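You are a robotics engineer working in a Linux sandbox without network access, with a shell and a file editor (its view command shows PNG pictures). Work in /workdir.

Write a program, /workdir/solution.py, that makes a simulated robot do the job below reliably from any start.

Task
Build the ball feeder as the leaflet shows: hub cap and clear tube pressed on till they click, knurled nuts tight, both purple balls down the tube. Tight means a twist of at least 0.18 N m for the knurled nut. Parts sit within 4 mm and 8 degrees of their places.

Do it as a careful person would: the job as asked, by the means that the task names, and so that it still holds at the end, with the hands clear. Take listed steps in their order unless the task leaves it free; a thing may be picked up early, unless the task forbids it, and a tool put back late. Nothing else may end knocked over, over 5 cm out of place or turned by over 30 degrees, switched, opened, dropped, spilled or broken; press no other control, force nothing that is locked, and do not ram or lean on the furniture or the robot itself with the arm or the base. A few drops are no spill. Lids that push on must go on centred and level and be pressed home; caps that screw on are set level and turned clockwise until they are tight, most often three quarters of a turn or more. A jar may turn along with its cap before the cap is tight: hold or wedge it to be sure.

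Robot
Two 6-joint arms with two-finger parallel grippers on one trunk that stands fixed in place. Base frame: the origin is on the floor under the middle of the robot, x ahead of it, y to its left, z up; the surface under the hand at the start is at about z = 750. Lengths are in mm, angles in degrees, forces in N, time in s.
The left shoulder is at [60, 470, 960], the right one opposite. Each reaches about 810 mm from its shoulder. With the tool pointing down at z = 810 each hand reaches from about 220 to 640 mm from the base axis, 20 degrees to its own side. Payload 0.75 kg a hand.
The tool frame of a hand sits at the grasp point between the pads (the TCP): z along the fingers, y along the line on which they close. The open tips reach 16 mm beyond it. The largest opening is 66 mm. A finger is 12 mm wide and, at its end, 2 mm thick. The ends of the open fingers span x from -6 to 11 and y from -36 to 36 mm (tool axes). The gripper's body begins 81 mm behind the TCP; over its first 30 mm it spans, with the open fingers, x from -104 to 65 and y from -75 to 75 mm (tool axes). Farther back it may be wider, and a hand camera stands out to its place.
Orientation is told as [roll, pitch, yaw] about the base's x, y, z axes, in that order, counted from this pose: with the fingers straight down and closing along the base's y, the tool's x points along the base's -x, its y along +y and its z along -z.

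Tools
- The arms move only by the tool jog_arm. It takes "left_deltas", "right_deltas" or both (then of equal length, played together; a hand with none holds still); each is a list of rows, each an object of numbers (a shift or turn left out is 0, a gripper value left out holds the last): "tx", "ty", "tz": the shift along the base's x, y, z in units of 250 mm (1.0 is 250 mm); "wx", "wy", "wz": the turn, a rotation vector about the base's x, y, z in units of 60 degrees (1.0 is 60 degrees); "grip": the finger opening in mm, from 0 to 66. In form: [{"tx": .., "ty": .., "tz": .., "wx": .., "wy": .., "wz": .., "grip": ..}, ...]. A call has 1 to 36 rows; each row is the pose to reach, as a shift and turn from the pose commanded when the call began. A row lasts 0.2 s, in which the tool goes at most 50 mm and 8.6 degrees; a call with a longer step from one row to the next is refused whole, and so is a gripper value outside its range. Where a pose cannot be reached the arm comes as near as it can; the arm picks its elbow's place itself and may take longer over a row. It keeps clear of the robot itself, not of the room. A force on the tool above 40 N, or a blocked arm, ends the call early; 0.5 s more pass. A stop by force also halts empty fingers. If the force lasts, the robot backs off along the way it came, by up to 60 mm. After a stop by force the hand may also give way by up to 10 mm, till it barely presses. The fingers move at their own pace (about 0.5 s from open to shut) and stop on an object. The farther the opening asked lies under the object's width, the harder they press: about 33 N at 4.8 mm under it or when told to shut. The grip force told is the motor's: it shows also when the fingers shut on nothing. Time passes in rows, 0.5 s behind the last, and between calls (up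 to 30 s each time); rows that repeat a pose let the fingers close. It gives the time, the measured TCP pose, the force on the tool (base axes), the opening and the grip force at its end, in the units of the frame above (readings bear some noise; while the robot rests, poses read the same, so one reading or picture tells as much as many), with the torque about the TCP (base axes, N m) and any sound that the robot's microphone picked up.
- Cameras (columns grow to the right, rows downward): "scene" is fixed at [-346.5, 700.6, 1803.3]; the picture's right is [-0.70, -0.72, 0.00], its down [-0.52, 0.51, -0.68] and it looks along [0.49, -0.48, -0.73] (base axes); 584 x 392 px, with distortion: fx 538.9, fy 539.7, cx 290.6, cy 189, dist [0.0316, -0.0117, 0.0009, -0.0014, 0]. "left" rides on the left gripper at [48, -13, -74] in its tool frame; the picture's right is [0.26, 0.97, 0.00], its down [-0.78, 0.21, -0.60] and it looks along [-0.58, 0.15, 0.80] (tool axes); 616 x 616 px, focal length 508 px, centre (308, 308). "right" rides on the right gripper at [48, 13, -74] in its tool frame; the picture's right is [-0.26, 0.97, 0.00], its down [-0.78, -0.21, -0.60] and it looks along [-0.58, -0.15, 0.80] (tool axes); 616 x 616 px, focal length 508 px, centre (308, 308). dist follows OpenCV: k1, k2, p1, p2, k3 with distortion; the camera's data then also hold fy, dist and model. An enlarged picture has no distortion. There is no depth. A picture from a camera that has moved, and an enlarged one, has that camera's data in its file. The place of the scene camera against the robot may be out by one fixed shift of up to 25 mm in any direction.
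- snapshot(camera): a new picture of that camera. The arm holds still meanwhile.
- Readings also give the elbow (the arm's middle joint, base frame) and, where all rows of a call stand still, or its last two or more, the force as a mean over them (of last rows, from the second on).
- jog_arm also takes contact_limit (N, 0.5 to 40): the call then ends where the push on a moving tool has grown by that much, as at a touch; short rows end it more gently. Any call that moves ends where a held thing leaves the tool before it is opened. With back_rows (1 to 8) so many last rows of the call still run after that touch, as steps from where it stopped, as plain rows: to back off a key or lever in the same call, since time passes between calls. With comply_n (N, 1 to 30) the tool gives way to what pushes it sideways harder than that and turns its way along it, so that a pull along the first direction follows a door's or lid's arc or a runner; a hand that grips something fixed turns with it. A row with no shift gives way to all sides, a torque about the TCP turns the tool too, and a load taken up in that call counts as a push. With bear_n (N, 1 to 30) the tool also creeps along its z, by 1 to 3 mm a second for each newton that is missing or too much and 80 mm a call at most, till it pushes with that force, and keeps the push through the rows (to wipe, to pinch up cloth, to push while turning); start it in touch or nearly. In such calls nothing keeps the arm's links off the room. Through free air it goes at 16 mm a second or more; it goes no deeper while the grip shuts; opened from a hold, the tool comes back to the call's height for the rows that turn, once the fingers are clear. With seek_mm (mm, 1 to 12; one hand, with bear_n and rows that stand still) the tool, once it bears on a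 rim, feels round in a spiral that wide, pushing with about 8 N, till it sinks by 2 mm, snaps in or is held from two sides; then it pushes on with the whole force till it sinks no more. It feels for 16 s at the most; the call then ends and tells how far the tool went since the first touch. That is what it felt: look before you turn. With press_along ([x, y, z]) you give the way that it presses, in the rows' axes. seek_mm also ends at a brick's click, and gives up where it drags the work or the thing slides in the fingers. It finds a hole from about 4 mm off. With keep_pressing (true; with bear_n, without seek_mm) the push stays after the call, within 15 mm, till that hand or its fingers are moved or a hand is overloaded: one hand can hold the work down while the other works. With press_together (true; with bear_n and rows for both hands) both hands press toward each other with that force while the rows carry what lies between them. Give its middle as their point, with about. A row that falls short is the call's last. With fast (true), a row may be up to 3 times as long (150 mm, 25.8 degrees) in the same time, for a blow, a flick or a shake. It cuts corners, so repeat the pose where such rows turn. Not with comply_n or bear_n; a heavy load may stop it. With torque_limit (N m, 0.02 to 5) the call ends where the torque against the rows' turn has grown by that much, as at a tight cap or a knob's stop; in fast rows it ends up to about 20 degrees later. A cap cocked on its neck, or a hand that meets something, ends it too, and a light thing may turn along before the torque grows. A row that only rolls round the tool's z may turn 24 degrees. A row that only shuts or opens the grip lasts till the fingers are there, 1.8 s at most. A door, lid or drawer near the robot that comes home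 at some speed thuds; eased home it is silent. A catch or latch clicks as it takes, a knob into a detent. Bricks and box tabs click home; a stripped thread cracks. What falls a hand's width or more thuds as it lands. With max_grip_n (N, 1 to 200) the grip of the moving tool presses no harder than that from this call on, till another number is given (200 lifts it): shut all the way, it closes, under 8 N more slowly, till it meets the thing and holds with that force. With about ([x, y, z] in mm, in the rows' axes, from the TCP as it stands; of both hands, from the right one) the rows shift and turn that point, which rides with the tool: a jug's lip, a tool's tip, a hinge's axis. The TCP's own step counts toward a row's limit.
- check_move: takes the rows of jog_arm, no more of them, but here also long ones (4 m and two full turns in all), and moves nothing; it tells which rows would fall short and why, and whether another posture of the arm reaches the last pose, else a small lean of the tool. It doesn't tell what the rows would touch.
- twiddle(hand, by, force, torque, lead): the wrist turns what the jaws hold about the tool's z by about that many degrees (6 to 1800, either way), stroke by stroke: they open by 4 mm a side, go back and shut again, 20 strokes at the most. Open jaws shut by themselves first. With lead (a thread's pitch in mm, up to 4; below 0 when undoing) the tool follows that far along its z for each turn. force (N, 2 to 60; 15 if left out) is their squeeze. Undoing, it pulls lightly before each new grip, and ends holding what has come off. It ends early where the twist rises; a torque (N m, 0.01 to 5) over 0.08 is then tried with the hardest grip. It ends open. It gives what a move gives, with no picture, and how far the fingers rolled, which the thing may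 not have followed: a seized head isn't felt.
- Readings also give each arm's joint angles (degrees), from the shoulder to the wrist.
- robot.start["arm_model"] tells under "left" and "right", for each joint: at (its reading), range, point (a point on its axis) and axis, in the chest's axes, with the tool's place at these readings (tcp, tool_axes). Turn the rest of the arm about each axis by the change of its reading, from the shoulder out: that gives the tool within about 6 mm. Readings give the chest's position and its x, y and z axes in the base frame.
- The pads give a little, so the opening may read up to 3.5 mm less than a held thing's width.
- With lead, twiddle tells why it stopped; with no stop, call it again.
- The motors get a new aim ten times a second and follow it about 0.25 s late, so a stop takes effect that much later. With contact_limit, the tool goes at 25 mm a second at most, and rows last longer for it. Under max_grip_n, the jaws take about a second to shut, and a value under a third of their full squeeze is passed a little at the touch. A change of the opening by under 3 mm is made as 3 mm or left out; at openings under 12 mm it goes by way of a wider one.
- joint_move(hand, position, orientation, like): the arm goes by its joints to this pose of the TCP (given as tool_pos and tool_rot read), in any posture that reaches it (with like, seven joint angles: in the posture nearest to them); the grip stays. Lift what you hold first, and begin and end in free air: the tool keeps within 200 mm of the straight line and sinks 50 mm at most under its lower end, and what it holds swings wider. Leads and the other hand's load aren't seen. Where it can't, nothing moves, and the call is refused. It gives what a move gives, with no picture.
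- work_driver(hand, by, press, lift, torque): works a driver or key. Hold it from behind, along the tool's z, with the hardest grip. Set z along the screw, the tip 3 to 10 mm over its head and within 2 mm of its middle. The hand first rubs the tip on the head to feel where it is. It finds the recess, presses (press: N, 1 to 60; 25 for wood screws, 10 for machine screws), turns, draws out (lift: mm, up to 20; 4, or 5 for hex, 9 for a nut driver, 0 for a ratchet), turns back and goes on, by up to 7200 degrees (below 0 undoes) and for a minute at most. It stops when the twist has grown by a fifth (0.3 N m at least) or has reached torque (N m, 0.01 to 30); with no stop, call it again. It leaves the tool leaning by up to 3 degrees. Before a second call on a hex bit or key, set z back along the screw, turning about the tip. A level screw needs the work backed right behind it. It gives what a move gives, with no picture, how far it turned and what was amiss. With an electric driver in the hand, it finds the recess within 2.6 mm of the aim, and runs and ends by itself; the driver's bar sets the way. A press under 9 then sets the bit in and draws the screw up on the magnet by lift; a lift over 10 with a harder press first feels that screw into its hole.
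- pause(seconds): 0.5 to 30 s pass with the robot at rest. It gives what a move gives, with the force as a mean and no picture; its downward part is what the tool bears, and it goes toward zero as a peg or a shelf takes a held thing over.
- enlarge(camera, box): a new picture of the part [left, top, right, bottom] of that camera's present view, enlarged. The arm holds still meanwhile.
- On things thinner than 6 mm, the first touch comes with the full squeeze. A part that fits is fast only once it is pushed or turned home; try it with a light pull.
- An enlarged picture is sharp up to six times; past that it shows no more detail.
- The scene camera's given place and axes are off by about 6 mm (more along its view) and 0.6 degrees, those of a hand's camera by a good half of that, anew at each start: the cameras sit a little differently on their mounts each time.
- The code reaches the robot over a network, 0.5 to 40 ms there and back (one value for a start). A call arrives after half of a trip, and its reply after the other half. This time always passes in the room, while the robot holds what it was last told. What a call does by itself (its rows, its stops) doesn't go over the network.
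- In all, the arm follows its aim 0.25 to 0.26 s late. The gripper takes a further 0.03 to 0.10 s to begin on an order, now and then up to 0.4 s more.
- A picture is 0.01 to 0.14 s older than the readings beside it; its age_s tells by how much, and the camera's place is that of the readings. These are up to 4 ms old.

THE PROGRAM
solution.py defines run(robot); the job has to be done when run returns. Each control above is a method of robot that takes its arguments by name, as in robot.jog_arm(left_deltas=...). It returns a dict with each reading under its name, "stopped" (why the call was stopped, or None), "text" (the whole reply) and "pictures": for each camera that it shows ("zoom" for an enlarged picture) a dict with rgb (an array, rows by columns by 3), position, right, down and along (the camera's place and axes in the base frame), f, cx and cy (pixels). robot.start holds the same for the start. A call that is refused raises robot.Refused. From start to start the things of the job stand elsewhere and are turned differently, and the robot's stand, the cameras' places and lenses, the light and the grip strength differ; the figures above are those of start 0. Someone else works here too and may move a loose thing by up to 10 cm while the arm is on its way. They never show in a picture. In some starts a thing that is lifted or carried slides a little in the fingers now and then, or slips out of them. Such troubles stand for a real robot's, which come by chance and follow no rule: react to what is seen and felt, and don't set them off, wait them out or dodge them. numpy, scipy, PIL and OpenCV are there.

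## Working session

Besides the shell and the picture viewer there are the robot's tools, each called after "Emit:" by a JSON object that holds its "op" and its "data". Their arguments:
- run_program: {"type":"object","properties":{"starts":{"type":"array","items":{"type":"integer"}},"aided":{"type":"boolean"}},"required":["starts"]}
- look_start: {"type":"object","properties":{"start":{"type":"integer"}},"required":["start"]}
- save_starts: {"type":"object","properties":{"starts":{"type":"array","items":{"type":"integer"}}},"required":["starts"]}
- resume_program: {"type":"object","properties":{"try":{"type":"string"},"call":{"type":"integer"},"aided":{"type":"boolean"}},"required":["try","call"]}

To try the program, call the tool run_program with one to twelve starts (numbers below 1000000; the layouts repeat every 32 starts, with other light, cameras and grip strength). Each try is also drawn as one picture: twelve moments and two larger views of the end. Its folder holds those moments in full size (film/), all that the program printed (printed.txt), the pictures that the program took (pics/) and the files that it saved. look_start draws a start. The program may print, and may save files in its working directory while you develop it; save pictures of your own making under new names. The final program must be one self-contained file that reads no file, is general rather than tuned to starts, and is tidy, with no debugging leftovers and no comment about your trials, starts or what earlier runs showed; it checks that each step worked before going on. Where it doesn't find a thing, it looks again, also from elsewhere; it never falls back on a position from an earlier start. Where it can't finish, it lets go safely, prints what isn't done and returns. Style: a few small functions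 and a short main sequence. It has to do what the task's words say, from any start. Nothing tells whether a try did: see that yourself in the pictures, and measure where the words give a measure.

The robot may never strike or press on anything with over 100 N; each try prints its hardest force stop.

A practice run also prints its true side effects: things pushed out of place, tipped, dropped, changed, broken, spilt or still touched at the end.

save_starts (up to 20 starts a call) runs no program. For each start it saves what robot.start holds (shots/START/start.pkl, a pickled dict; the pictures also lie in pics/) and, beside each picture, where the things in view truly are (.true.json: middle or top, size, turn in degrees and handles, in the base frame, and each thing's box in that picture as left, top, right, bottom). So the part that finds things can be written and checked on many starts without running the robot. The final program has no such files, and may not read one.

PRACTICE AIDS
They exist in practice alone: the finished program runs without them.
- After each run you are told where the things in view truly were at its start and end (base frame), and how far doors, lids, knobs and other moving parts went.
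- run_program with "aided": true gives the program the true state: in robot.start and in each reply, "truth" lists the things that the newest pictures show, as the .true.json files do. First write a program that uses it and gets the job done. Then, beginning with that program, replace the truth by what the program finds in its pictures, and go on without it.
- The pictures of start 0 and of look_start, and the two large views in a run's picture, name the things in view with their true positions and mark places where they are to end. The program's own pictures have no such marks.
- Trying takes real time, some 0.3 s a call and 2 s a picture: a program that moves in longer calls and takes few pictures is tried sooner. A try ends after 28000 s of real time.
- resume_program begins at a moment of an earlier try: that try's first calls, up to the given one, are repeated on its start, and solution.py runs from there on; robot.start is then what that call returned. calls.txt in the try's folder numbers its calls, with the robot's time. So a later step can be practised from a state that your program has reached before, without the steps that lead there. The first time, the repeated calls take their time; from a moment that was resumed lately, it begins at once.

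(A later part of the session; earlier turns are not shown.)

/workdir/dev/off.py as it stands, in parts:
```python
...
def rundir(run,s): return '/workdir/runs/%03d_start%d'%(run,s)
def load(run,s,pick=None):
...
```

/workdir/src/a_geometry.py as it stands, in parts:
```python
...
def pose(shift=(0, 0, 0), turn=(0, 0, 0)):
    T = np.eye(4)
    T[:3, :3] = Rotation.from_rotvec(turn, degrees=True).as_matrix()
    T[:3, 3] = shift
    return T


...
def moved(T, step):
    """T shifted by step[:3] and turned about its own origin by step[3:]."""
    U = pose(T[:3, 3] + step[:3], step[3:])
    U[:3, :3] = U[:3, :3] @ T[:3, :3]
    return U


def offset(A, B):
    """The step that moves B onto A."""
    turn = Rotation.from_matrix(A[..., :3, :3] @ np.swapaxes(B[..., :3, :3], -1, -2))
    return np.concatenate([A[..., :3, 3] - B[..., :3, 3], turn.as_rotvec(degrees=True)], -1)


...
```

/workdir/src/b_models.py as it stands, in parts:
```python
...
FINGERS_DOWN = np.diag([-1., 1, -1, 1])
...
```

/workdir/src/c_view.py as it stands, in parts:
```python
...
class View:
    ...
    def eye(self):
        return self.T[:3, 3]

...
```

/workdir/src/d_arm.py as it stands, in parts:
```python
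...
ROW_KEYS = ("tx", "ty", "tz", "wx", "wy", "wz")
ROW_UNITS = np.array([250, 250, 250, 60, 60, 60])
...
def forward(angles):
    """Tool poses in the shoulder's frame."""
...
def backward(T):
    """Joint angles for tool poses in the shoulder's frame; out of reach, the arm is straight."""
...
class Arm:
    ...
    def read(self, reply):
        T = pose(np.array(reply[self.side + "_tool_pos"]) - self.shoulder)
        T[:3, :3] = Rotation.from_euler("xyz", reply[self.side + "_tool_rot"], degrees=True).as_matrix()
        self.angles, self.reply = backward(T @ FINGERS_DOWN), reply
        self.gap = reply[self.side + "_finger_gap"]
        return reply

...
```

```bash
cd /workdir; export OMP_NUM_THREADS=1
cat > dev/t11.py <<'E'
exec(open('/workdir/dev/off.py').read())
def jac(q): return np.array([offset(forward(q+.01*d),forward(q-.01*d))/.02 for d in np.eye(6)])*np.r_[[np.degrees(1)/1000]*3,1,1,1]
def rd(r,side):
    T=pose(np.array(r[side+'_tool_pos'])-(60,470 if side=='left' else -470,960)); T[:3,:3]=Rotation.from_euler('xyz',r[side+'_tool_rot'],degrees=True).as_matrix(); return T@FINGERS_DOWN
D=[];out=[]
for s in (0,1,2,4,6,7,9,10,11,12,14,15):
    rec=pickle.load(open(rundir(10,s)+'/rec.pkl','rb'))
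    for side in('left','right'):
        C=[c for c in rec['calls'] if c[1]=='jog_arm' and side+'_deltas' in c[2]]; X=[];Y=[]
        for a,b in zip(C,C[1:]):
            if 'bear_n' in b[2] or b[3]['stopped']: continue
            row=b[2][side+'_deltas'][-1]; step=np.array([row[k] for k in ROW_KEYS])*ROW_UNITS
            if norm(step[:3])>35: continue
            Ta,Tb=rd(a[3],side),rd(b[3],side); qa,qb=backward(Ta),backward(Tb); dq=backward(moved(Ta,step))-qb
            W=lambda r:np.r_[r[side+'_contact_force'],r[side+'_ft_torque']]
            D.append((np.radians(dq),-(jac(qb)@W(b[3])-jac(qa)@W(a[3])),qb))
x=np.array([d[0] for d in D]); y=np.array([d[1] for d in D]); print(len(x))
for j in range(6): k=x[:,j]@y[:,j]/(x[:,j]@x[:,j]); print(j+1,'K %.1f'%k,'resid %.3f'%np.std(y[:,j]-k*x[:,j]),'signal %.3f'%np.std(y[:,j]))
E
python3 dev/t11.py
```

```text
116
1 K 40.7 resid 0.484 signal 0.582
2 K 28.0 resid 0.916 signal 0.975
3 K 165.7 resid 0.989 signal 1.481
4 K -0.1 resid 0.093 signal 0.093
5 K 40.1 resid 0.806 signal 0.830
6 K 0.2 resid 0.039 signal 0.040
```

```bash
cd /workdir; python3 - <<'E'
import pickle
st=pickle.load(open('shots/0/start.pkl','rb'))
m=st['arm_model']['left']
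print(type(m), m if not isinstance(m,dict) else {k:(v if k!='joints' else [(j['at'],j['range']) for j in v]) for k,v in m.items()})
E
cat runs/010_start0/calls.txt | sed -n 1,12p | cut -c1-200; python3 - <<'E'
import pickle
r=pickle.load(open('/workdir/runs/010_start0/rec.pkl','rb'))
print([k for k in set(k for c in r['calls'] for k in c[3])])
E
grep -h "|" runs/010_start*/log.txt | cut -c13-260 | sed 's/[0-9.-]\+/N/g' | sort | uniq -c | sort -rn | head
```

```text
<class 'dict'> {'at': [50.78, 10.27, 0.0, 81.42, 0.01, 89.2, 50.52], 'range': [[-175.0, 175.0], [-104.0, 70.0], [0.0, 0.0], [2.0, 178.0], [-175.0, 175.0], [-105.0, 126.0], [-175.0, 175.0]], 'point': [[60.0, 470.0, -48.0], [60.0, 470.0, 0.0], [60.0, 470.0, 0.0], [130.9, 383.2, 284.6], [257.3, 228.3, 278.7], [320.5, 150.9, 275.7], [319.4, 152.1, 171.0]], 'axis': [[0.0, 0.0, -1.0], [0.7747, 0.6323, 0.0], [0.0, 0.0, 0.0], [0.7747, 0.6323, 0.0], [-0.6321, 0.7744, 0.0295], [0.7747, 0.6323, -0.0002], [0.01, -0.0119, 0.9999]], 'slides': [False, False, False, False, False, False, False], 'tcp': [318.6, 153.2, 76.0], 'tool_axes': [[-1.0, 0.0036, 0.0092], [0.0037, 0.9999, 0.0118], [-0.0092, 0.0119, -0.9999]]}
1 2.6 s jog_arm
2 4.1 s jog_arm
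3 4.1 s snapshot
4 7.0 s jog_arm
5 7.1 s snapshot
6 10.2 s jog_arm
7 10.2 s snapshot
8 12.9 s jog_arm
9 12.9 s snapshot
10 15.1 s jog_arm
11 15.1 s snapshot
12 17.1 s jog_arm
['right_tool_rot', 'left_tool_rot', 'left_finger_gap', 'right_grasp_force', 'left_grasp_force', 'right_ft_torque', 'taken', 'left_still pressing with', 'chest axes', 'right_finger_gap', 'left_joint angles', 'right_contact_force', 'right_tool_pos', 'chest position', 'left_elbow', 'right_elbow', 'right_joint angles', "right joints allow a turn about the tool's z of", 'time_s', 'text', "left joints allow a turn about the tool's z of", 'left_mean force', 'left_ft_torque', 'left_contact_force', 'stopped', 'left_tool_pos', 'right_mean force']
```

```bash
cd /workdir && ls . src dev runs && wc -l src/*.py
```

```text
.:
dev
pics
runs
shots
solution.py
src
start0
tmp

dev:
build.py
bund.py
dims.py
eng.py
fing.py
fing2.py
grid.py
hook.py
id.py
id2.py
kfit.py
kin.py
lay.py
lib0.py
mont.py
off.py
sum5.py
t1.py
t10.py
t11.py
t2.py
t3.py
t4.py
t5.py
t6.py
t7.py
t8.py
t9.py
tri.py
x1.py

runs:
002_start0
003_start0
004_start0
005_start0
005_start1
005_start2
005_start3
006_start0
007_start0
007_start5
007_start9
008_start0
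008_start5
009_start10
009_start3
009_start6
010_start0
010_start1
010_start10
010_start11
010_start12
010_start14
010_start15
010_start2
010_start4
010_start6
010_start7
010_start9

src:
a_geometry.py
b_models.py
c_view.py
cc_find.py
d_arm.py
e_bench.py
  161 src/a_geometry.py
  109 src/b_models.py
  236 src/c_view.py
  129 src/cc_find.py
  175 src/d_arm.py
  139 src/e_bench.py
  949 total
```

```bash
cd /workdir && cat src/a_geometry.py src/b_models.py
```

```text
"""Builds the ball feeder as its leaflet shows.

Lengths are in mm, angles in degrees. Poses are 4x4 matrices in the bench frame: its origin is
on the mat under the middle of the feeder's base, and its axes run along the mat's grid.
The hand cameras calibrate each arm on that grid and find the parts by colour and outline.
"""
import cv2
import numpy as np
from numpy.linalg import inv, norm
from scipy.optimize import least_squares
from scipy.spatial import ConvexHull
from scipy.spatial.transform import Rotation

cv2.setNumThreads(1)


class Trouble(Exception):
    """A step did not work out."""


# ---------------------------------------------------------------- poses and solids

def pose(shift=(0, 0, 0), turn=(0, 0, 0)):
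    T = np.eye(4)
    T[:3, :3] = Rotation.from_rotvec(turn, degrees=True).as_matrix()
    T[:3, 3] = shift
    return T


def spin(angle):
    return pose(turn=(0, 0, angle))


def above(T, height):
    return pose((0, 0, height)) @ T


def moved(T, step):
    """T shifted by step[:3] and turned about its own origin by step[3:]."""
    U = pose(T[:3, 3] + step[:3], step[3:])
    U[:3, :3] = U[:3, :3] @ T[:3, :3]
    return U


def offset(A, B):
    """The step that moves B onto A."""
    turn = Rotation.from_matrix(A[..., :3, :3] @ np.swapaxes(B[..., :3, :3], -1, -2))
    return np.concatenate([A[..., :3, 3] - B[..., :3, 3], turn.as_rotvec(degrees=True)], -1)


def carry(T, points):
    return np.asarray(points) @ T[:3, :3].T + T[:3, 3]


def unit(v):
    return v / norm(v, axis=-1, keepdims=True)


def dot(a, b):
    return (a * b).sum(-1)


def lean(T):
    """The angle between the z axis of T and the vertical."""
    return np.degrees(np.arccos(np.clip(T[..., 2, 2], -1, 1)))


class Solid:
    """A convex solid. Each row of edges is a point, its tangent and the two faces' normals."""

    def __init__(self, corners, pitch=1.5):
        corners = np.array(corners, float)
        hull = ConvexHull(corners)
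        faces, edges = hull.equations, []
        for i, (triangle, neighbours) in enumerate(zip(hull.simplices, hull.neighbors)):
            for k, j in enumerate(neighbours):
                if j > i and faces[i, :3] @ faces[j, :3] < .9999:
                    a, b = corners[np.delete(triangle, k)]
                    n = int(norm(b - a) / pitch) + 1
                    frame = np.r_[unit(b - a), faces[i, :3], faces[j, :3]]
                    edges += [np.r_[a + (b - a) * (m + .5) / n, frame] for m in range(n)]
        self.corners, self.edges = corners[hull.vertices], np.array(edges)
        self.faces = np.unique(faces.round(5), axis=0)
        self.triangles = corners[hull.simplices]
        self.low, self.high = corners.min(0), corners.max(0)


def box(x0, x1, y0, y1, z0, z1, bevel=0, pitch=1.5):
    low, high = np.array([x0, y0, z0]), np.array([x1, y1, z1])
    return Solid([np.where(side, high, low) - (2 * side - 1) * bevel * (1 - axis)
                  for side in map(np.array, np.ndindex(2, 2, 2)) for axis in np.eye(3)], pitch)


def lathe(profile, x=0, y=0, sides=24):
    angles = np.arange(sides) * 2 * np.pi / sides
    return Solid([(x + r * np.cos(a), y + r * np.sin(a), z) for r, z in profile for a in angles])


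def hole(radius, z, x=0, y=0):
    """The edge points of a round hole in an upward face."""
    a = np.linspace(0, 2 * np.pi, max(16, int(radius * 4)), endpoint=False)
    c, s, o = np.cos(a), np.sin(a), 0 * a
    return np.c_[x + radius * c, y + radius * s, z + o, -s, c, o, o, o, o + 1, o, o, o + 1]


class Shape:
    """A few solids and holes in the frame of one thing."""

    def __init__(self, solids, holes=()):
        self.solids = solids
        self.edges = np.vstack([s.edges for s in solids] + list(holes))
        self.is_hole = np.arange(len(self.edges)) >= sum(len(s.edges) for s in solids)
        self.corners = np.vstack([s.corners for s in solids])
        self.low, self.high = self.corners.min(0), self.corners.max(0)
        self.middle, self.radius = (self.low + self.high) / 2, norm(self.high - self.low) / 2

    def hides(self, eye, points, swell=-.15):
        """Which of the points lie behind the shape as seen from the eye."""
        hidden = np.zeros(len(points), bool)
        for solid in self.solids:
            normals, levels = solid.faces[:, :3], solid.faces[:, 3] - swell
            a, b = normals @ eye + levels, points @ normals.T + levels
            near = np.flatnonzero(~(b[:, a > 0] > 0).any(1))
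            b = b[near]
            t = a / np.where(a == b, 1e-9, a - b)
            enter = np.where(a > 0, t, 0).max(1)
            leave = np.where((a <= 0) & (b > 0), t, 1).min(1)
            hidden[near[enter < leave]] = True
        return hidden

    def outline(self, eye):
        """The edges that the eye sees: points, tangents, the silhouette's normals, and hole flags."""
        points, tangents, first, second = np.split(self.edges, 4, axis=1)
        sight = eye - points
        a, b = dot(sight, first) > 0, dot(sight, second) > 0
        crease = a & b & ((dot(first, second) < .5) | self.is_hole)
        keep = np.flatnonzero((a != b) | crease)
        keep = keep[~self.hides(eye, points[keep])]
        out = unit(np.cross(sight[keep], tangents[keep]))
        out *= (np.sign(dot(out, (first + second)[keep])) * (a != b)[keep])[:, None]
        return points[keep], tangents[keep], out, self.is_hole[keep]

    def distance(self, points, reach=30.):
        """How near the nearest point comes to the shape; reach if none comes that near."""
        points = points[((points > self.low - reach) & (points < self.high + reach)).all(1)]
        for solid in self.solids:
            near = points[((points > solid.low - reach) & (points < solid.high + reach)).all(1)]
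            if len(near):
                reach = min(reach, (near @ solid.faces[:, :3].T + solid.faces[:, 3]).max(1).min())
        return reach

    def skin(self, pitch):
        """Points spread over the whole surface."""
        points = []
        for a, b, c in np.vstack([s.triangles for s in self.solids]):
            n = int(max(norm(b - a), norm(c - a), norm(c - b)) / pitch * 1.5) + 1
            i, j = np.tril_indices(n + 1)
            points.append(a + np.outer(i - j, b - a) / n + np.outer(j, c - a) / n)
        points = np.vstack([self.corners] + points)
        return points[np.unique(np.floor(points / pitch), axis=0, return_index=True)[1]]


# ---------------------------------------------------------------- the kit and the gripper

POSTS = [(32, 62), (32, -62)]
MAT = np.array([(-175, -340), (75, 340)])
TABLE_LEVEL = -7
GRID = 20

SLAB = Shape([box(-62, 62, -80, 80, 0, 18, .5)])
BASE = Shape(
    [*SLAB.solids, box(-14, 14, 30.6, 41.7, 18, 43.5, .3), box(-14, 14, -19, -10.6, 18, 43.5, .3),
     box(-14, -10.7, -10.6, 30.6, 18, 25.5), box(10.7, 14, -10.6, 30.6, 18, 25.5),
     box(-58.5, 14.6, -54, -51.4, 18, 21), box(-58.5, 14.6, -22.8, -20.2, 18, 21),
     box(-58.5, -55.9, -54, -20.2, 18, 21), box(12, 14.6, -54, -20.2, 18, 21)]
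    + [lathe([(8, 18), (8, 51)], *post) for post in POSTS]
    + [lathe([(3, 51), (3, 97.8), (1.8, 99)], *post, 16) for post in POSTS])
SERVO = Shape([box(-20, 20, -10, 10, 0, 36, 1), box(-27, 27, -9, 9, 26, 28.5, .2),
               lathe([(9, 36), (9, 39)], 10), box(5.5, 14.5, -4.5, 4.5, 39, 55, .4),
               lathe([(2.5, 55), (2.5, 74.8), (1.3, 76)], 10, 0, 16),
               box(-17, -11, -4, 4, 36, 37.4)])
CHUTE = Shape([Solid([(x, y, z) for x in xs for y, z in ((-33, 0), (33, 0), (-33, a), (33, b))])
               for xs, a, b in (((-13.5, -10.7), 16, 28), ((10.7, 13.5), 16, 28),
                                ((-10.7, 10.7), 5, 18.7))])
SHELF = Shape([box(-72, 72, -20, 20, 0, 5, .3)], [hole(3.6, 5, x) for x in (-62, 62)])
WHEEL = Shape([lathe([(46, 0), (46, 18)], sides=64), lathe([(9.5, 18), (9.5, 29.2), (8.7, 30)])],
              [hole(3, 30)] + [hole(10.5, 18, *c) for c in ((32, 0), (0, 32), (-32, 0), (0, -32))])
CAP = Shape([lathe([(9, 0), (9, 12), (7, 14)])])
BRIDGE = Shape([box(-72, 72, -17, 17, 20.5, 27.5, .3),
                lathe([(16.5, 27.5), (16.5, 34.3), (15.8, 35)], sides=32)]
               + [lathe([(8, 0), (8, 20.5)], x) for x in (-62, 62)],
               [hole(13.5, 35), hole(3.55, 27.5, -62), hole(3.55, 27.5, 62)])
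NUT = Shape([lathe([(13, 5), (13, 13.2), (12.2, 14)], sides=32), lathe([(5.4, 0), (5.4, 5)])],
            [hole(3.3, 14)])
TUBE = Shape([lathe([(13, 0), (13, 52)], sides=32)])
BALL = Shape([lathe([(9.5 * np.sin(a), 9.5 - 9.5 * np.cos(a)) for a in np.linspace(.1, 3.04, 11)])])
# What is fixed to the work board (the ball tray, the shelf's two rests) and the leaflet behind it.
FITTINGS = Shape([box(-130, -94, 208, 297, 0, 8, pitch=99)]
                 + [box(10, 60, y - 4, y + 4, 0, 8, pitch=99) for y in (-255, -185)]
                 + [Solid([(x, y, z) for y in (-245, 185)
                           for x, z in ((82, -7), (278, 262), (330, -7))], 99)])

FINGERS_DOWN = np.diag([-1., 1, -1, 1])
PAD = np.array([3.3, 0, 12])
FINGER_TIP = [(-1.65, 0, 16.1), (8.33, 0, 16.1), (-1.65, 1.9, 16.1), (8.33, 1.9, 16.1),
              (-17.2, 4.25, -28), (19, 4.25, -28), (-20, 21.3, -28), (17.1, 21.3, -28)]
FINGER_ROOT = FINGER_TIP[4:] + [(x, y, z) for x in (-28, 28) for y in (6, 28) for z in (-46, -74)]


def finger(side, corners):
    return Solid(np.array(corners) * (1, side, 1), 1.)


FINGERS = {side: Shape([finger(side, FINGER_TIP), finger(side, FINGER_ROOT)]) for side in (-1, 1)}
FINGER_SKIN = {side: shape.skin(3) for side, shape in FINGERS.items()}
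PALM_SKIN = Shape([box(*size, pitch=99) for size in (
    (-22, 30, -75, 75, -101, -74), (30, 66, -25, 25, -96, -71), (-112, -20, -25, 25, -140, -96),
    (-40, 40, -40, 40, -240, -101))]).skin(9)


def hand_skin(gap):
    """Points on the gripper's fingers, in the tool frame."""
    return np.vstack([FINGER_SKIN[side] + (0, side * gap / 2, 0) for side in (-1, 1)])



def spins(step):
    return np.array([spin(angle) for angle in range(0, 360, step)])


class Kind:
    """One sort of part: its looks, the turns that leave it alike, its ways to lie and to be gripped.

    A grip is a point for the pads, the yaws of the closing line in the part's frame, and a width.
    """

    def __init__(self, name, shape, colour, symmetry, grips, rolls=(0,), marks=()):
        self.name, self.shape, self.colour, self.symmetry = name, shape, colour, symmetry
        self.skin, self.round, self.marks = shape.skin(4), len(symmetry) > 4, marks
        self.postures = [pose(turn=(roll, 0, 0)) for roll in rolls]
        self.chances = [1] + [.93] * (len(rolls) - 1)
        grips = [(pose(point) @ hand_pose(yaw, tilt) @ pose(-PAD), width)
                 for point, yaws, width in grips for yaw in yaws for tilt in np.arange(-180, 180, 5)]
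        self.grips, self.widths = map(np.array, zip(*grips))


def hand_pose(yaw, tilt=0):
    """Fingers down, the camera looking toward yaw; a tilt points the fingers that way too."""
    return spin(yaw) @ pose(turn=(0, -tilt, 0)) @ FINGERS_DOWN


ROUND = spins(10)
END_FOR_END = pose((0, 0, 52), (180, 0, 0))
ANY_WAY = np.array([pose((0, 0, 9.5)) @ S @ pose(turn=(0, tilt, 0)) @ pose((0, 0, -9.5))
                    for S in ROUND for tilt in range(-80, 81, 20)])
KINDS = {kind.name: kind for kind in [
    Kind("wheel", WHEEL, "yellow", spins(90), [((0, 0, 25), range(0, 90, 10), 19)]),
    Kind("servo", SERVO, "black", spins(360),
         [((x, 0, 29), (0, 180), 20) for x in (0, 8)] + [((10, 0, 48), (0, 90, 180, 270), 9)],
         (0, 90, -90), [("white", (-14, 0, 37.4)), ("brass", (10, 0, 50))]),
    Kind("chute", CHUTE, "red", spins(360), [((0, y, 12), (90, 270), 27) for y in (0, -12)]),
    Kind("shelf", SHELF, "white", spins(180),
         [((x, 0, 2.5), (0,), 40) for x in (-50, -20, 0, 20, 50)]),
    Kind("bridge", BRIDGE, "blue", spins(180),
         [((x, 0, 25.5), (0,), 34) for x in (-45, -25, 0, 25, 45)]),
    Kind("cap", CAP, "red", ROUND, [((0, 0, 8), (0,), 18)], (0, 40, 90, 180)),
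    Kind("nut", NUT, "brass", ROUND, [((0, 0, 9.5), (0,), 26)]),
    Kind("ball", BALL, "purple", ANY_WAY, [((0, 0, 9.5), (0,), 19)]),
    Kind("tube", TUBE, "haze", np.r_[ROUND, END_FOR_END @ ROUND],
         [((0, 0, z), (0,), 26) for z in (30, 40)], (90, 0))]}
```

```bash
cd /workdir && cat src/c_view.py src/cc_find.py
```

```text
# ---------------------------------------------------------------- pictures

MAT_COLOUR = np.array([-.45, 0, -.15])
# Bounds on log(red / green), log(blue / green) and log(brightness / the mat's brightness).
COLOURS = {
    "wood": [(.04, .33, -.6, -.14, -.2, 9)],
    "red": [(.6, 9, -.5, .3, -9, 9)],
    "white": [(-.15, .12, -.14, .15, .4, 9)],
    "yellow": [(-.05, .3, -9, -.7, -.7, 9)],
    "blue": [(-9, -.2, .25, 9, -9, 9)],
    "brass": [(-.35, .36, -9, -.6, -9, 9)],
    "purple": [(.12, 9, .35, 9, -9, 9)],
    "grey": [(-.25, .4, -.55, .3, -9, .25)],
    "haze": [(-.27, .3, -.5, .15, -.4, 9)],
    "black": [(-.25, .25, -.13, .3, -9, -.1), (-9, .1, .2, 9, -9, 9), (-.3, .36, -9, -.45, -9, 9),
              (-.33, .25, -.3, .3, -9, -.7)],
}


def blur(image, sigma):
    return cv2.GaussianBlur(image.astype(np.float32), (0, 0), sigma)


def sample(image, uv, border=cv2.BORDER_REPLICATE):
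    flat = uv.astype(np.float32).reshape(-1, uv.shape[-2], 2)
    values = cv2.remap(image, flat, None, cv2.INTER_LINEAR, borderMode=border)
    return values.reshape(uv.shape[:-1] + image.shape[2:])


class View:
    """One picture of a hand camera, the camera's pose T, and the shapes that ride in front of it."""

    def __init__(self, picture, mat_tone=None):
        self.rgb, self.f = np.asarray(picture["rgb"]), picture["f"]
        self.centre = np.array([picture["cx"], picture["cy"]]) - .5
        self.size = np.array(self.rgb.shape[1::-1])
        self.given = pose(picture["position"])
        axes = np.array([picture["right"], picture["down"], picture["along"]]).T
        self.given[:3, :3] = Rotation.from_matrix(axes).as_matrix()
        self.T, self.fingers = np.eye(4), []
        r, g, b = cv2.split(blur(self.rgb, 2) + 3)
        self.mat = (g > 1.2 * r) & (g > 1.02 * b) & (b > .85 * r) & (g > 18)
        self.tones = blur(np.sqrt(self.rgb + 8.), .7)
        self.mat_tone, self.masks = mat_tone, {}
        if mat_tone is None or self.mat.mean() > .1:
            greens = self.rgb[self.mat] if self.mat.any() else self.rgb[0]
            self.mat_tone = np.log(np.median(greens, axis=0) + 4)

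    @property
    def eye(self):
        return self.T[:3, 3]

    def project(self, points):
        c = (points - self.eye) @ self.T[:3, :3]
        return c[..., :2] / np.maximum(c[..., 2:], 1) * self.f + self.centre

    def rays(self, uv):
        return np.c_[(uv - self.centre) / self.f, np.ones(len(uv))]

    def ground(self, uv, level=0):
        d = self.rays(uv) @ self.T[:3, :3].T
        return self.eye + d * (level - self.eye[2]) / np.minimum(d[:, 2:], -.01)

    def shows(self, points, others=(), margin=-.15):
        """Which points are in the picture and not behind a finger or one of the other shapes."""
        uv = self.project(points)
        seen = ((uv > 4) & (uv < self.size - 5)).all(1)
        for shape, T in [(s, self.T @ T) for s, T in self.fingers] + list(others):
            back = inv(T)
            swell = max(margin, .8) if shape in FINGERS.values() else margin
            seen[seen] = ~shape.hides(carry(back, self.eye), carry(back, points[seen]), swell)
        return seen

    def unhidden(self):
        """For every third pixel, whether it looks past the fingers."""
        if "fingers" not in self.masks:
            uv = np.stack(np.meshgrid(*[np.arange(1., n, 3) for n in self.size]), -1)
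            far = carry(self.T, 200 * self.rays(uv.reshape(-1, 2)))
            self.masks["fingers"] = self.shows(far).reshape(uv.shape[:2])
        return self.masks["fingers"]

    def mask(self, colour):
        """How well each pixel has the colour, from 0 to 255."""
        if colour not in self.masks:
            shift = (MAT_COLOUR - self.mat_tone).astype(np.float32)
            r, g, b = cv2.split(np.log(blur(self.rgb, 1) + 4) + shift)
            features = r - g, b - g, np.maximum(np.maximum(r, g), b)
            depth = np.max([np.min([np.minimum(x - low, high - x) for x, low, high in
                                    zip(features, bounds[::2], bounds[1::2])], 0)
                            for bounds in COLOURS[colour]], 0)
            self.masks[colour] = (np.clip(.5 + depth / .1, 0, 1) * 255).astype(np.uint8)
        return self.masks[colour]

    def contrast(self, shape, T, colour, shifts, others=(), band=2.):
        """For each shift of the shape, the sum over its silhouette of colour inside less outside."""
        points, _, normals, silhouette, _ = self.outline(shape, T, others)
        stride = len(points) // 250 + 1
        points, normals = points[silhouette][::stride], normals[silhouette][::stride]
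        if not len(points):
            return np.zeros(len(shifts)), 0
        uv = self.project(points + shifts[:, None])
        step = normals * band * self.f / norm(points - self.eye, axis=1)[:, None]
        inside, outside = (sample(self.mask(colour), uv + k * step) / 255 for k in (-1, 1))
        return (inside - outside).sum(1) * stride, len(points) * stride

    def outline(self, shape, T, others=()):
        """Visible edge points, their pixels and normals, and which are silhouette, or that or a hole."""
        points, tangents, out, holes = shape.outline(carry(inv(T), self.eye))
        points, tangents, out = carry(T, points), tangents @ T[:3, :3].T, out @ T[:3, :3].T
        seen = self.shows(points, others)
        points, tangents, out = points[seen], tangents[seen], out[seen]
        uv = self.project(points)
        normals = unit(self.project(points + .1 * tangents) - uv + 1e-9)[:, ::-1] * (-1, 1)
        normals[dot(self.project(points + out) - uv, normals) < 0] *= -1
        return points, uv, normals, out.any(1), out.any(1) | holes[seen]

    def find_edges(self, uv, normals, width):
        """How far along each normal the best edge lies within the width, and how strong it is."""
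        steps = np.arange(-width - 1, width + 1.1, .5)
        across = uv[:, None] + steps[:, None] * normals[:, None]
        along = normals[:, None, ::-1] * (1.5, -1.5)
        profile = sum(sample(self.tones, across + k * along) for k in (-1, 0, 1)) / 3
        slope, steps = norm(profile[:, 2:] - profile[:, :-2], axis=2), steps[2:-2]
        left, mid, right = slope[:, :-2], slope[:, 1:-1], slope[:, 2:]
        peaks = mid * (mid >= right) * (mid > left)
        best = np.arange(len(uv)), np.argmax(peaks * np.exp(-(steps / width) ** 2), 1)
        bend = np.minimum(left[best] - 2 * mid[best] + right[best], -1e-6)
        return steps[best[1]] + np.clip(.25 * (left[best] - right[best]) / bend, -.5, .5), peaks[best]

    def grid_lines(self):
        """Points on the mat's lines, their normals, and the number of the piece of line each is on."""
        zoom = min(self.f / 500, 2) ** .7
        s = 1.1 * zoom
        x = np.arange(-int(4 * s), int(4 * s) + 1, dtype=np.float32)
        g0 = np.exp(-x * x / 2 / s ** 2)
        g0 /= g0.sum()
        g1, g2 = x * g0 / s ** 2, (x * x / s ** 2 - 1) * g0 / s ** 2
        g2 -= g0 * g2.sum()
        light = np.log(self.rgb.mean(2, dtype=np.float32) + 12)
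        gx, gy, xx, yy, xy = (cv2.sepFilter2D(light, -1, a, b) for a, b in
                              ((g1, g0), (g0, g1), (g2, g0), (g0, g2), (g1, g1)))
        ridge = np.maximum(np.hypot((xx - yy) / 2, xy) - (xx + yy) / 2, 1e-6)
        a, b = blur((yy - xx) * ridge, 2.5 * zoom), blur(-2 * xy * ridge, 2.5 * zoom)
        angle = np.arctan2(b, a) / 2
        shift = (gx * np.cos(angle) + gy * np.sin(angle)) / ridge
        on = (cv2.erode(self.mat.astype(np.uint8), np.ones((5, 5))) > 0) & (ridge * s * s > .02)
        on &= (np.abs(shift) < .6) & (np.hypot(a, b) > .6 * blur(ridge ** 2, 2.5 * zoom))
        on[:3] = on[-3:] = on[:, :3] = on[:, -3:] = False
        pieces = cv2.connectedComponents(on.astype(np.uint8))[1][on]
        normals = np.c_[np.cos(angle[on]), np.sin(angle[on])]
        uv = np.argwhere(on)[:, ::-1] + normals * shift[on][:, None]
        long = np.bincount(pieces)[pieces] >= 6
        return uv[long], normals[long], pieces[long]


def line_axes(view, T, uv, normals):
    """For each line point, the axis that stays constant along it, and whether it runs with the grid."""
    planes = unit(np.cross(view.rays(uv), np.c_[normals[:, ::-1] * (-1, 1), 0 * uv[:, 0]]))
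    slant = np.abs(planes @ T[:3, :3].T)[:, :2]
    return slant.argmax(1), slant.min(1) < .07


def rough_camera(view, lines):
    """The camera's pose from the grid alone, up to whole grid steps, starting some degrees off."""
    uv, normals, pieces = lines
    rays, T = view.rays(uv), view.T.copy()
    numbers, counts = np.unique(pieces, return_counts=True)
    planes = np.array([np.linalg.svd(rays[pieces == n], full_matrices=False)[2][2] for n in numbers])
    for scale in (.15, .1, .07, .05, .03, .02, .01, .01, .005):
        turned = planes @ T[:3, :3].T
        axes = np.eye(3)[np.abs(turned[:, :2]).argmin(1)]
        error, J = dot(turned, axes), np.cross(turned, axes)
        JW = J.T * np.minimum(counts, 40) ** 2 / (1 + (error / scale) ** 2) ** 2
        T = moved(T, np.r_[0, 0, 0, -np.degrees(np.linalg.solve(JW @ J + np.eye(3), JW @ error))])
    axis, straight = line_axes(view, T, uv, normals)
    d = rays @ T[:3, :3].T
    slope = -d[np.arange(len(d)), axis] / d[:, 2]
    weight = straight * (d[:, 2] / norm(d, axis=1)) ** 2
    heights = T[2, 3] + np.arange(-60, 60, .5)
    waves = np.array([np.exp(2j * np.pi / GRID * np.outer(heights, slope[axis == k])) @ weight[axis == k]
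                      for k in (0, 1)])
    best = np.abs(waves).sum(0).argmax()
    phase = -np.angle(waves[:, best]) * GRID / 2 / np.pi
    T[:3, 3] = np.r_[phase + np.round((T[:2, 3] - phase) / GRID) * GRID, heights[best]]
    return T


def fix_camera(view, lines, guess, doubt):
    """The camera's pose on the grid near the guess, with its information matrix; None if unclear."""
    uv, normals, _ = lines
    axis, straight = line_axes(view, guess, uv, normals)
    rays, axis, T = view.rays(uv[straight]), axis[straight], guess
    if len(rays) < 150:
        return None
    each, prior = np.arange(len(rays)), np.diag(np.repeat(doubt, 3) ** -2.)
    for scale in (4, 3, 2, 1.5, 1, .7, .5, .4):
        d = rays @ T[:3, :3].T
        reach = T[2, 3] / np.maximum(-d[:, 2], .05)
        error = (T[axis, 3] + reach * d[each, axis] + GRID / 2) % GRID - GRID / 2
        slope = np.eye(3)[axis]
        slope[:, 2] = d[each, axis] / np.maximum(-d[:, 2], .05)
        pixel = reach * norm(slope, axis=1) / view.f
        miss = error / np.maximum(1, 1.5 * pixel)
        J = np.c_[slope, np.radians(np.cross(d * reach[:, None], slope))]
        JW = J.T * np.minimum(pixel, .3 / pixel) / (1 + (miss / scale) ** 2) ** 2
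        T = moved(T, -np.linalg.solve(JW @ J + prior, JW @ error + prior @ offset(T, guess)))
    return (T, JW @ J) if np.mean(np.abs(miss) < .7) > .65 else None


def fit(views, shape, guess, doubt, widths=(3, 2, 1.5, 1, .7), others=()):
    """Fits the shape's edges to the views. Gives the pose, and the share of its outline that was met.

    The six doubts say how far the pose may be off; the widths (mm) how far edges are sought.
    """
    T, prior, met = guess, np.diag(np.array(doubt, float) ** -2), np.zeros(1)
    for width in widths:
        H, b, met = prior.copy(), -prior @ offset(T, guess), [np.zeros(1)]
        for view in views:
            points, uv, normals, _, bold = view.outline(shape, T, others)
            if len(points) < 5:
                continue
            depth = (points - view.eye) @ view.T[:3, 2]
            pixel = np.median(depth) / view.f
            span = np.clip(round(width / pixel), 2, 24)
            error, strength = view.find_edges(uv, normals, span)
            slope = np.c_[normals, -dot(normals, uv - view.centre) / view.f] @ view.T[:3, :3].T
            slope *= view.f / depth[:, None]
            J = np.c_[slope, np.radians(np.cross(points - T[:3, 3], slope))]
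            weight = np.clip(strength / .35, 0, 1) ** 2 / (1 + (3 * error / span) ** 2) ** 2
            JW = J.T * weight * np.where(bold, 1, .5) / (1 + (.25 / pixel) ** 2)
            H, b = H + JW @ J, b + JW @ error
            met.append(((np.abs(error) < max(1, .35 / pixel)) & (strength > .15))[bold])
        T = moved(T, np.linalg.solve(H, b))
    return T, np.concatenate(met).mean()



# ---------------------------------------------------------------- finding the parts

WORK_AREA = np.array([(-192, -440), (105, 500)])


def floor_under(points):
    """The height of the mat or the table under each point."""
    on_mat = ((points[..., :2] > MAT[0]) & (points[..., :2] < MAT[1])).all(-1)
    return np.where(on_mat, 0, TABLE_LEVEL)


def resting(shape, turn, spot):
    """The pose of the shape, turned so, with its middle over the spot and lying on the bench."""
    T = pose(np.r_[spot[:2], 0]) @ turn @ pose(-shape.middle)
    return above(T, floor_under(np.asarray(spot)) - carry(T, shape.corners)[:, 2].min())


def patch(reach, step, heights=(0,)):
    """Shifts that cover a square."""
    steps = np.arange(-reach, reach + .01, step)
    return np.array([(x, y, z) for x in steps for y in steps for z in heights])


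def best_views(views, shape, T, others, count):
    """The views that show most of the shape, and show it largest."""
    points = carry(T, shape.corners[::len(shape.corners) // 24 + 1])
    worth = [view.shows(points, others).mean() ** 3 / norm(points[0] - view.eye) for view in views]
    return [views[i] for i in np.argsort(worth)[::-1][:count] if worth[i] >= .05 * max(worth)]


def climb(views, kind, T, others, steps=(3, 2.5, 2, 1.5)):
    """Shifts and turns the pose so that its silhouette parts the kind's colour from the rest."""
    turning = not kind.round or 10 < lean(T) < 170
    for step in steps:
        middle, options = carry(T, kind.shape.middle), []
        shifts = patch(2 * step, step * 2 / 3, np.arange(-2, 3) * step * .8)
        for angle in np.array([0, -1, 1] if turning else [0]) * 60 * step / kind.shape.radius:
            U = pose(middle) @ spin(angle) @ pose(-middle) @ T
            worth = agreement(views, kind, U, others, shifts, step) - .003 * np.abs(shifts[:, 2])
            options.append((worth.max(), pose(shifts[worth.argmax()]) @ U))
        T = max(options, key=lambda option: option[0])[1]
    return T


def agreement(views, kind, T, others, shifts=np.zeros((1, 3)), band=2.):
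    """Up to 1 for each shift: how well the silhouette has the colour inside and none outside."""
    sums = [view.contrast(kind.shape, T, kind.colour, shifts, others, band) for view in views]
    return sum(total for total, _ in sums) / (sum(count for _, count in sums) + kind.shape.radius)


def polish(views, kind, T, others, doubt=(5, 5, 4, 6, 6, 8), widths=(3, 2, 1.5, 1, .7)):
    """Fits the edges; the score is high when colours and edges all agree with the pose."""
    T, met = fit(views, kind.shape, T, doubt, widths, others)
    return np.sqrt(met * max(agreement(views, kind, T, others)[0], 0)), T


class Search:
    """Looks for one kind of part in some views, among other things that are known."""

    def __init__(self, views, kind, others):
        self.views, self.kind, self.others = views, kind, others
        self.votes = {view: self.vote(view) for view in views}
        inward = kind.shape.middle - kind.skin
        self.points = (kind.skin + unit(inward + 1e-6))[::len(kind.skin) // 120 + 1]

    def vote(self, view):
        """For every third pixel 1 if it has the colour, -1 if not, 0 if it shows something known."""
        mask = cv2.morphologyEx(view.mask(self.kind.colour), cv2.MORPH_OPEN, np.ones((3, 3)))
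        votes = (mask[1::3, 1::3] / np.float32(127.5) - 1) * view.unhidden()
        uv = np.argwhere(votes > 0)[:, ::-1] * 3. + 1
        level = 0 if self.kind.colour in ("haze", "black", "brass") else 12
        votes[votes > 0] *= view.shows(view.ground(uv, level), self.others, 2)
        return votes

    def support(self, views, points):
        """From -1 to 1: how much the views agree that these groups of points have the colour."""
        votes = np.array([sample(self.votes[view], (view.project(points) - 1) / 3, cv2.BORDER_CONSTANT)
                          for view in views])
        return votes.sum((0, -1)) / (np.abs(votes).sum((0, -1)) + .3 * points.shape[-2])

    def spots(self):
        """The middles of the patches on the bench that have the colour and a fitting size."""
        size = np.sort(self.kind.shape.high - self.kind.shape.low)
        x, y = np.meshgrid(*[np.arange(low, high, 4.) for low, high in WORK_AREA.T])
        points = np.stack([x, y, 0 * x], -1)
        points[..., 2] = floor_under(points) + .6 * size[0]
        agreed = blur(self.support(self.views, points.reshape(-1, 1, 3)).reshape(x.shape), 1) > .15
        count, labels = cv2.connectedComponents(agreed.astype(np.uint8))
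        patches = sorted((points[labels == k] for k in range(1, count)), key=len, reverse=True)
        return [p.mean(0) for p in patches if .15 < 16 * len(p) / size[1] / size[2] < 3][:6]

    def guesses(self, views, posture, spot):
        """The likeliest few poses in this posture near the spot."""
        kind, upright = self.kind, abs(posture[2, 2]) > .99
        shifts = patch(9 + kind.shape.radius // 8 * 3, 3)
        poses = [resting(kind.shape, spin(yaw) @ posture, spot)
                 for yaw in range(0, 360 // len(kind.symmetry) if upright else 360, 10)]
        worth = np.array([self.support(views, carry(T, self.points) + shifts[:, None]) for T in poses])
        best = worth.max(1)
        peaks = [i for i in np.argsort(-best) if best[i] >= max(best[i - 1], best[(i + 1) % len(best)])]
        return [climb(views, kind, pose(shifts[worth[i].argmax()]) @ poses[i], self.others)
                for i in (range(len(poses)) if len(poses) < 10 else peaks[:3]) if best[i] > best.max() - .25]

    def examine(self, spot):
        """The best score and pose of such a part near the spot."""
        kind, shape, results = self.kind, self.kind.shape, [(0, None)]
        views = best_views(self.views, shape, resting(shape, np.eye(4), spot), self.others, 4)
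        for posture, chance in zip(kind.postures, kind.chances):
            for T in self.guesses(views, posture, spot):
                score, T = polish(views, kind, T, self.others)
                body = carry(T, (kind.skin + shape.middle) / 2)
                if all(other.distance(carry(inv(U), body), 1) > -2 for other, U in self.others):
                    results.append((score * chance * marked(views, kind, T), T))
        return max(results, key=lambda result: result[0])

    def finds(self):
        """Scores and poses of all that looks like such a part, the best first."""
        results = [self.examine(spot) for spot in self.spots()]
        return sorted((result for result in results if result[0] > 0), key=lambda result: -result[0])


def marked(views, kind, T):
    """Near 1 if the spots of other colours that the kind bears are where the pose puts them."""
    seen = [sample(view.mask(colour), view.project(carry(T, [point])))[0] / 255
            for view in views for colour, point in kind.marks
            if view.shows(carry(T, [point]))[0]]
    return .7 + .45 * np.mean(seen) if seen else 1
```

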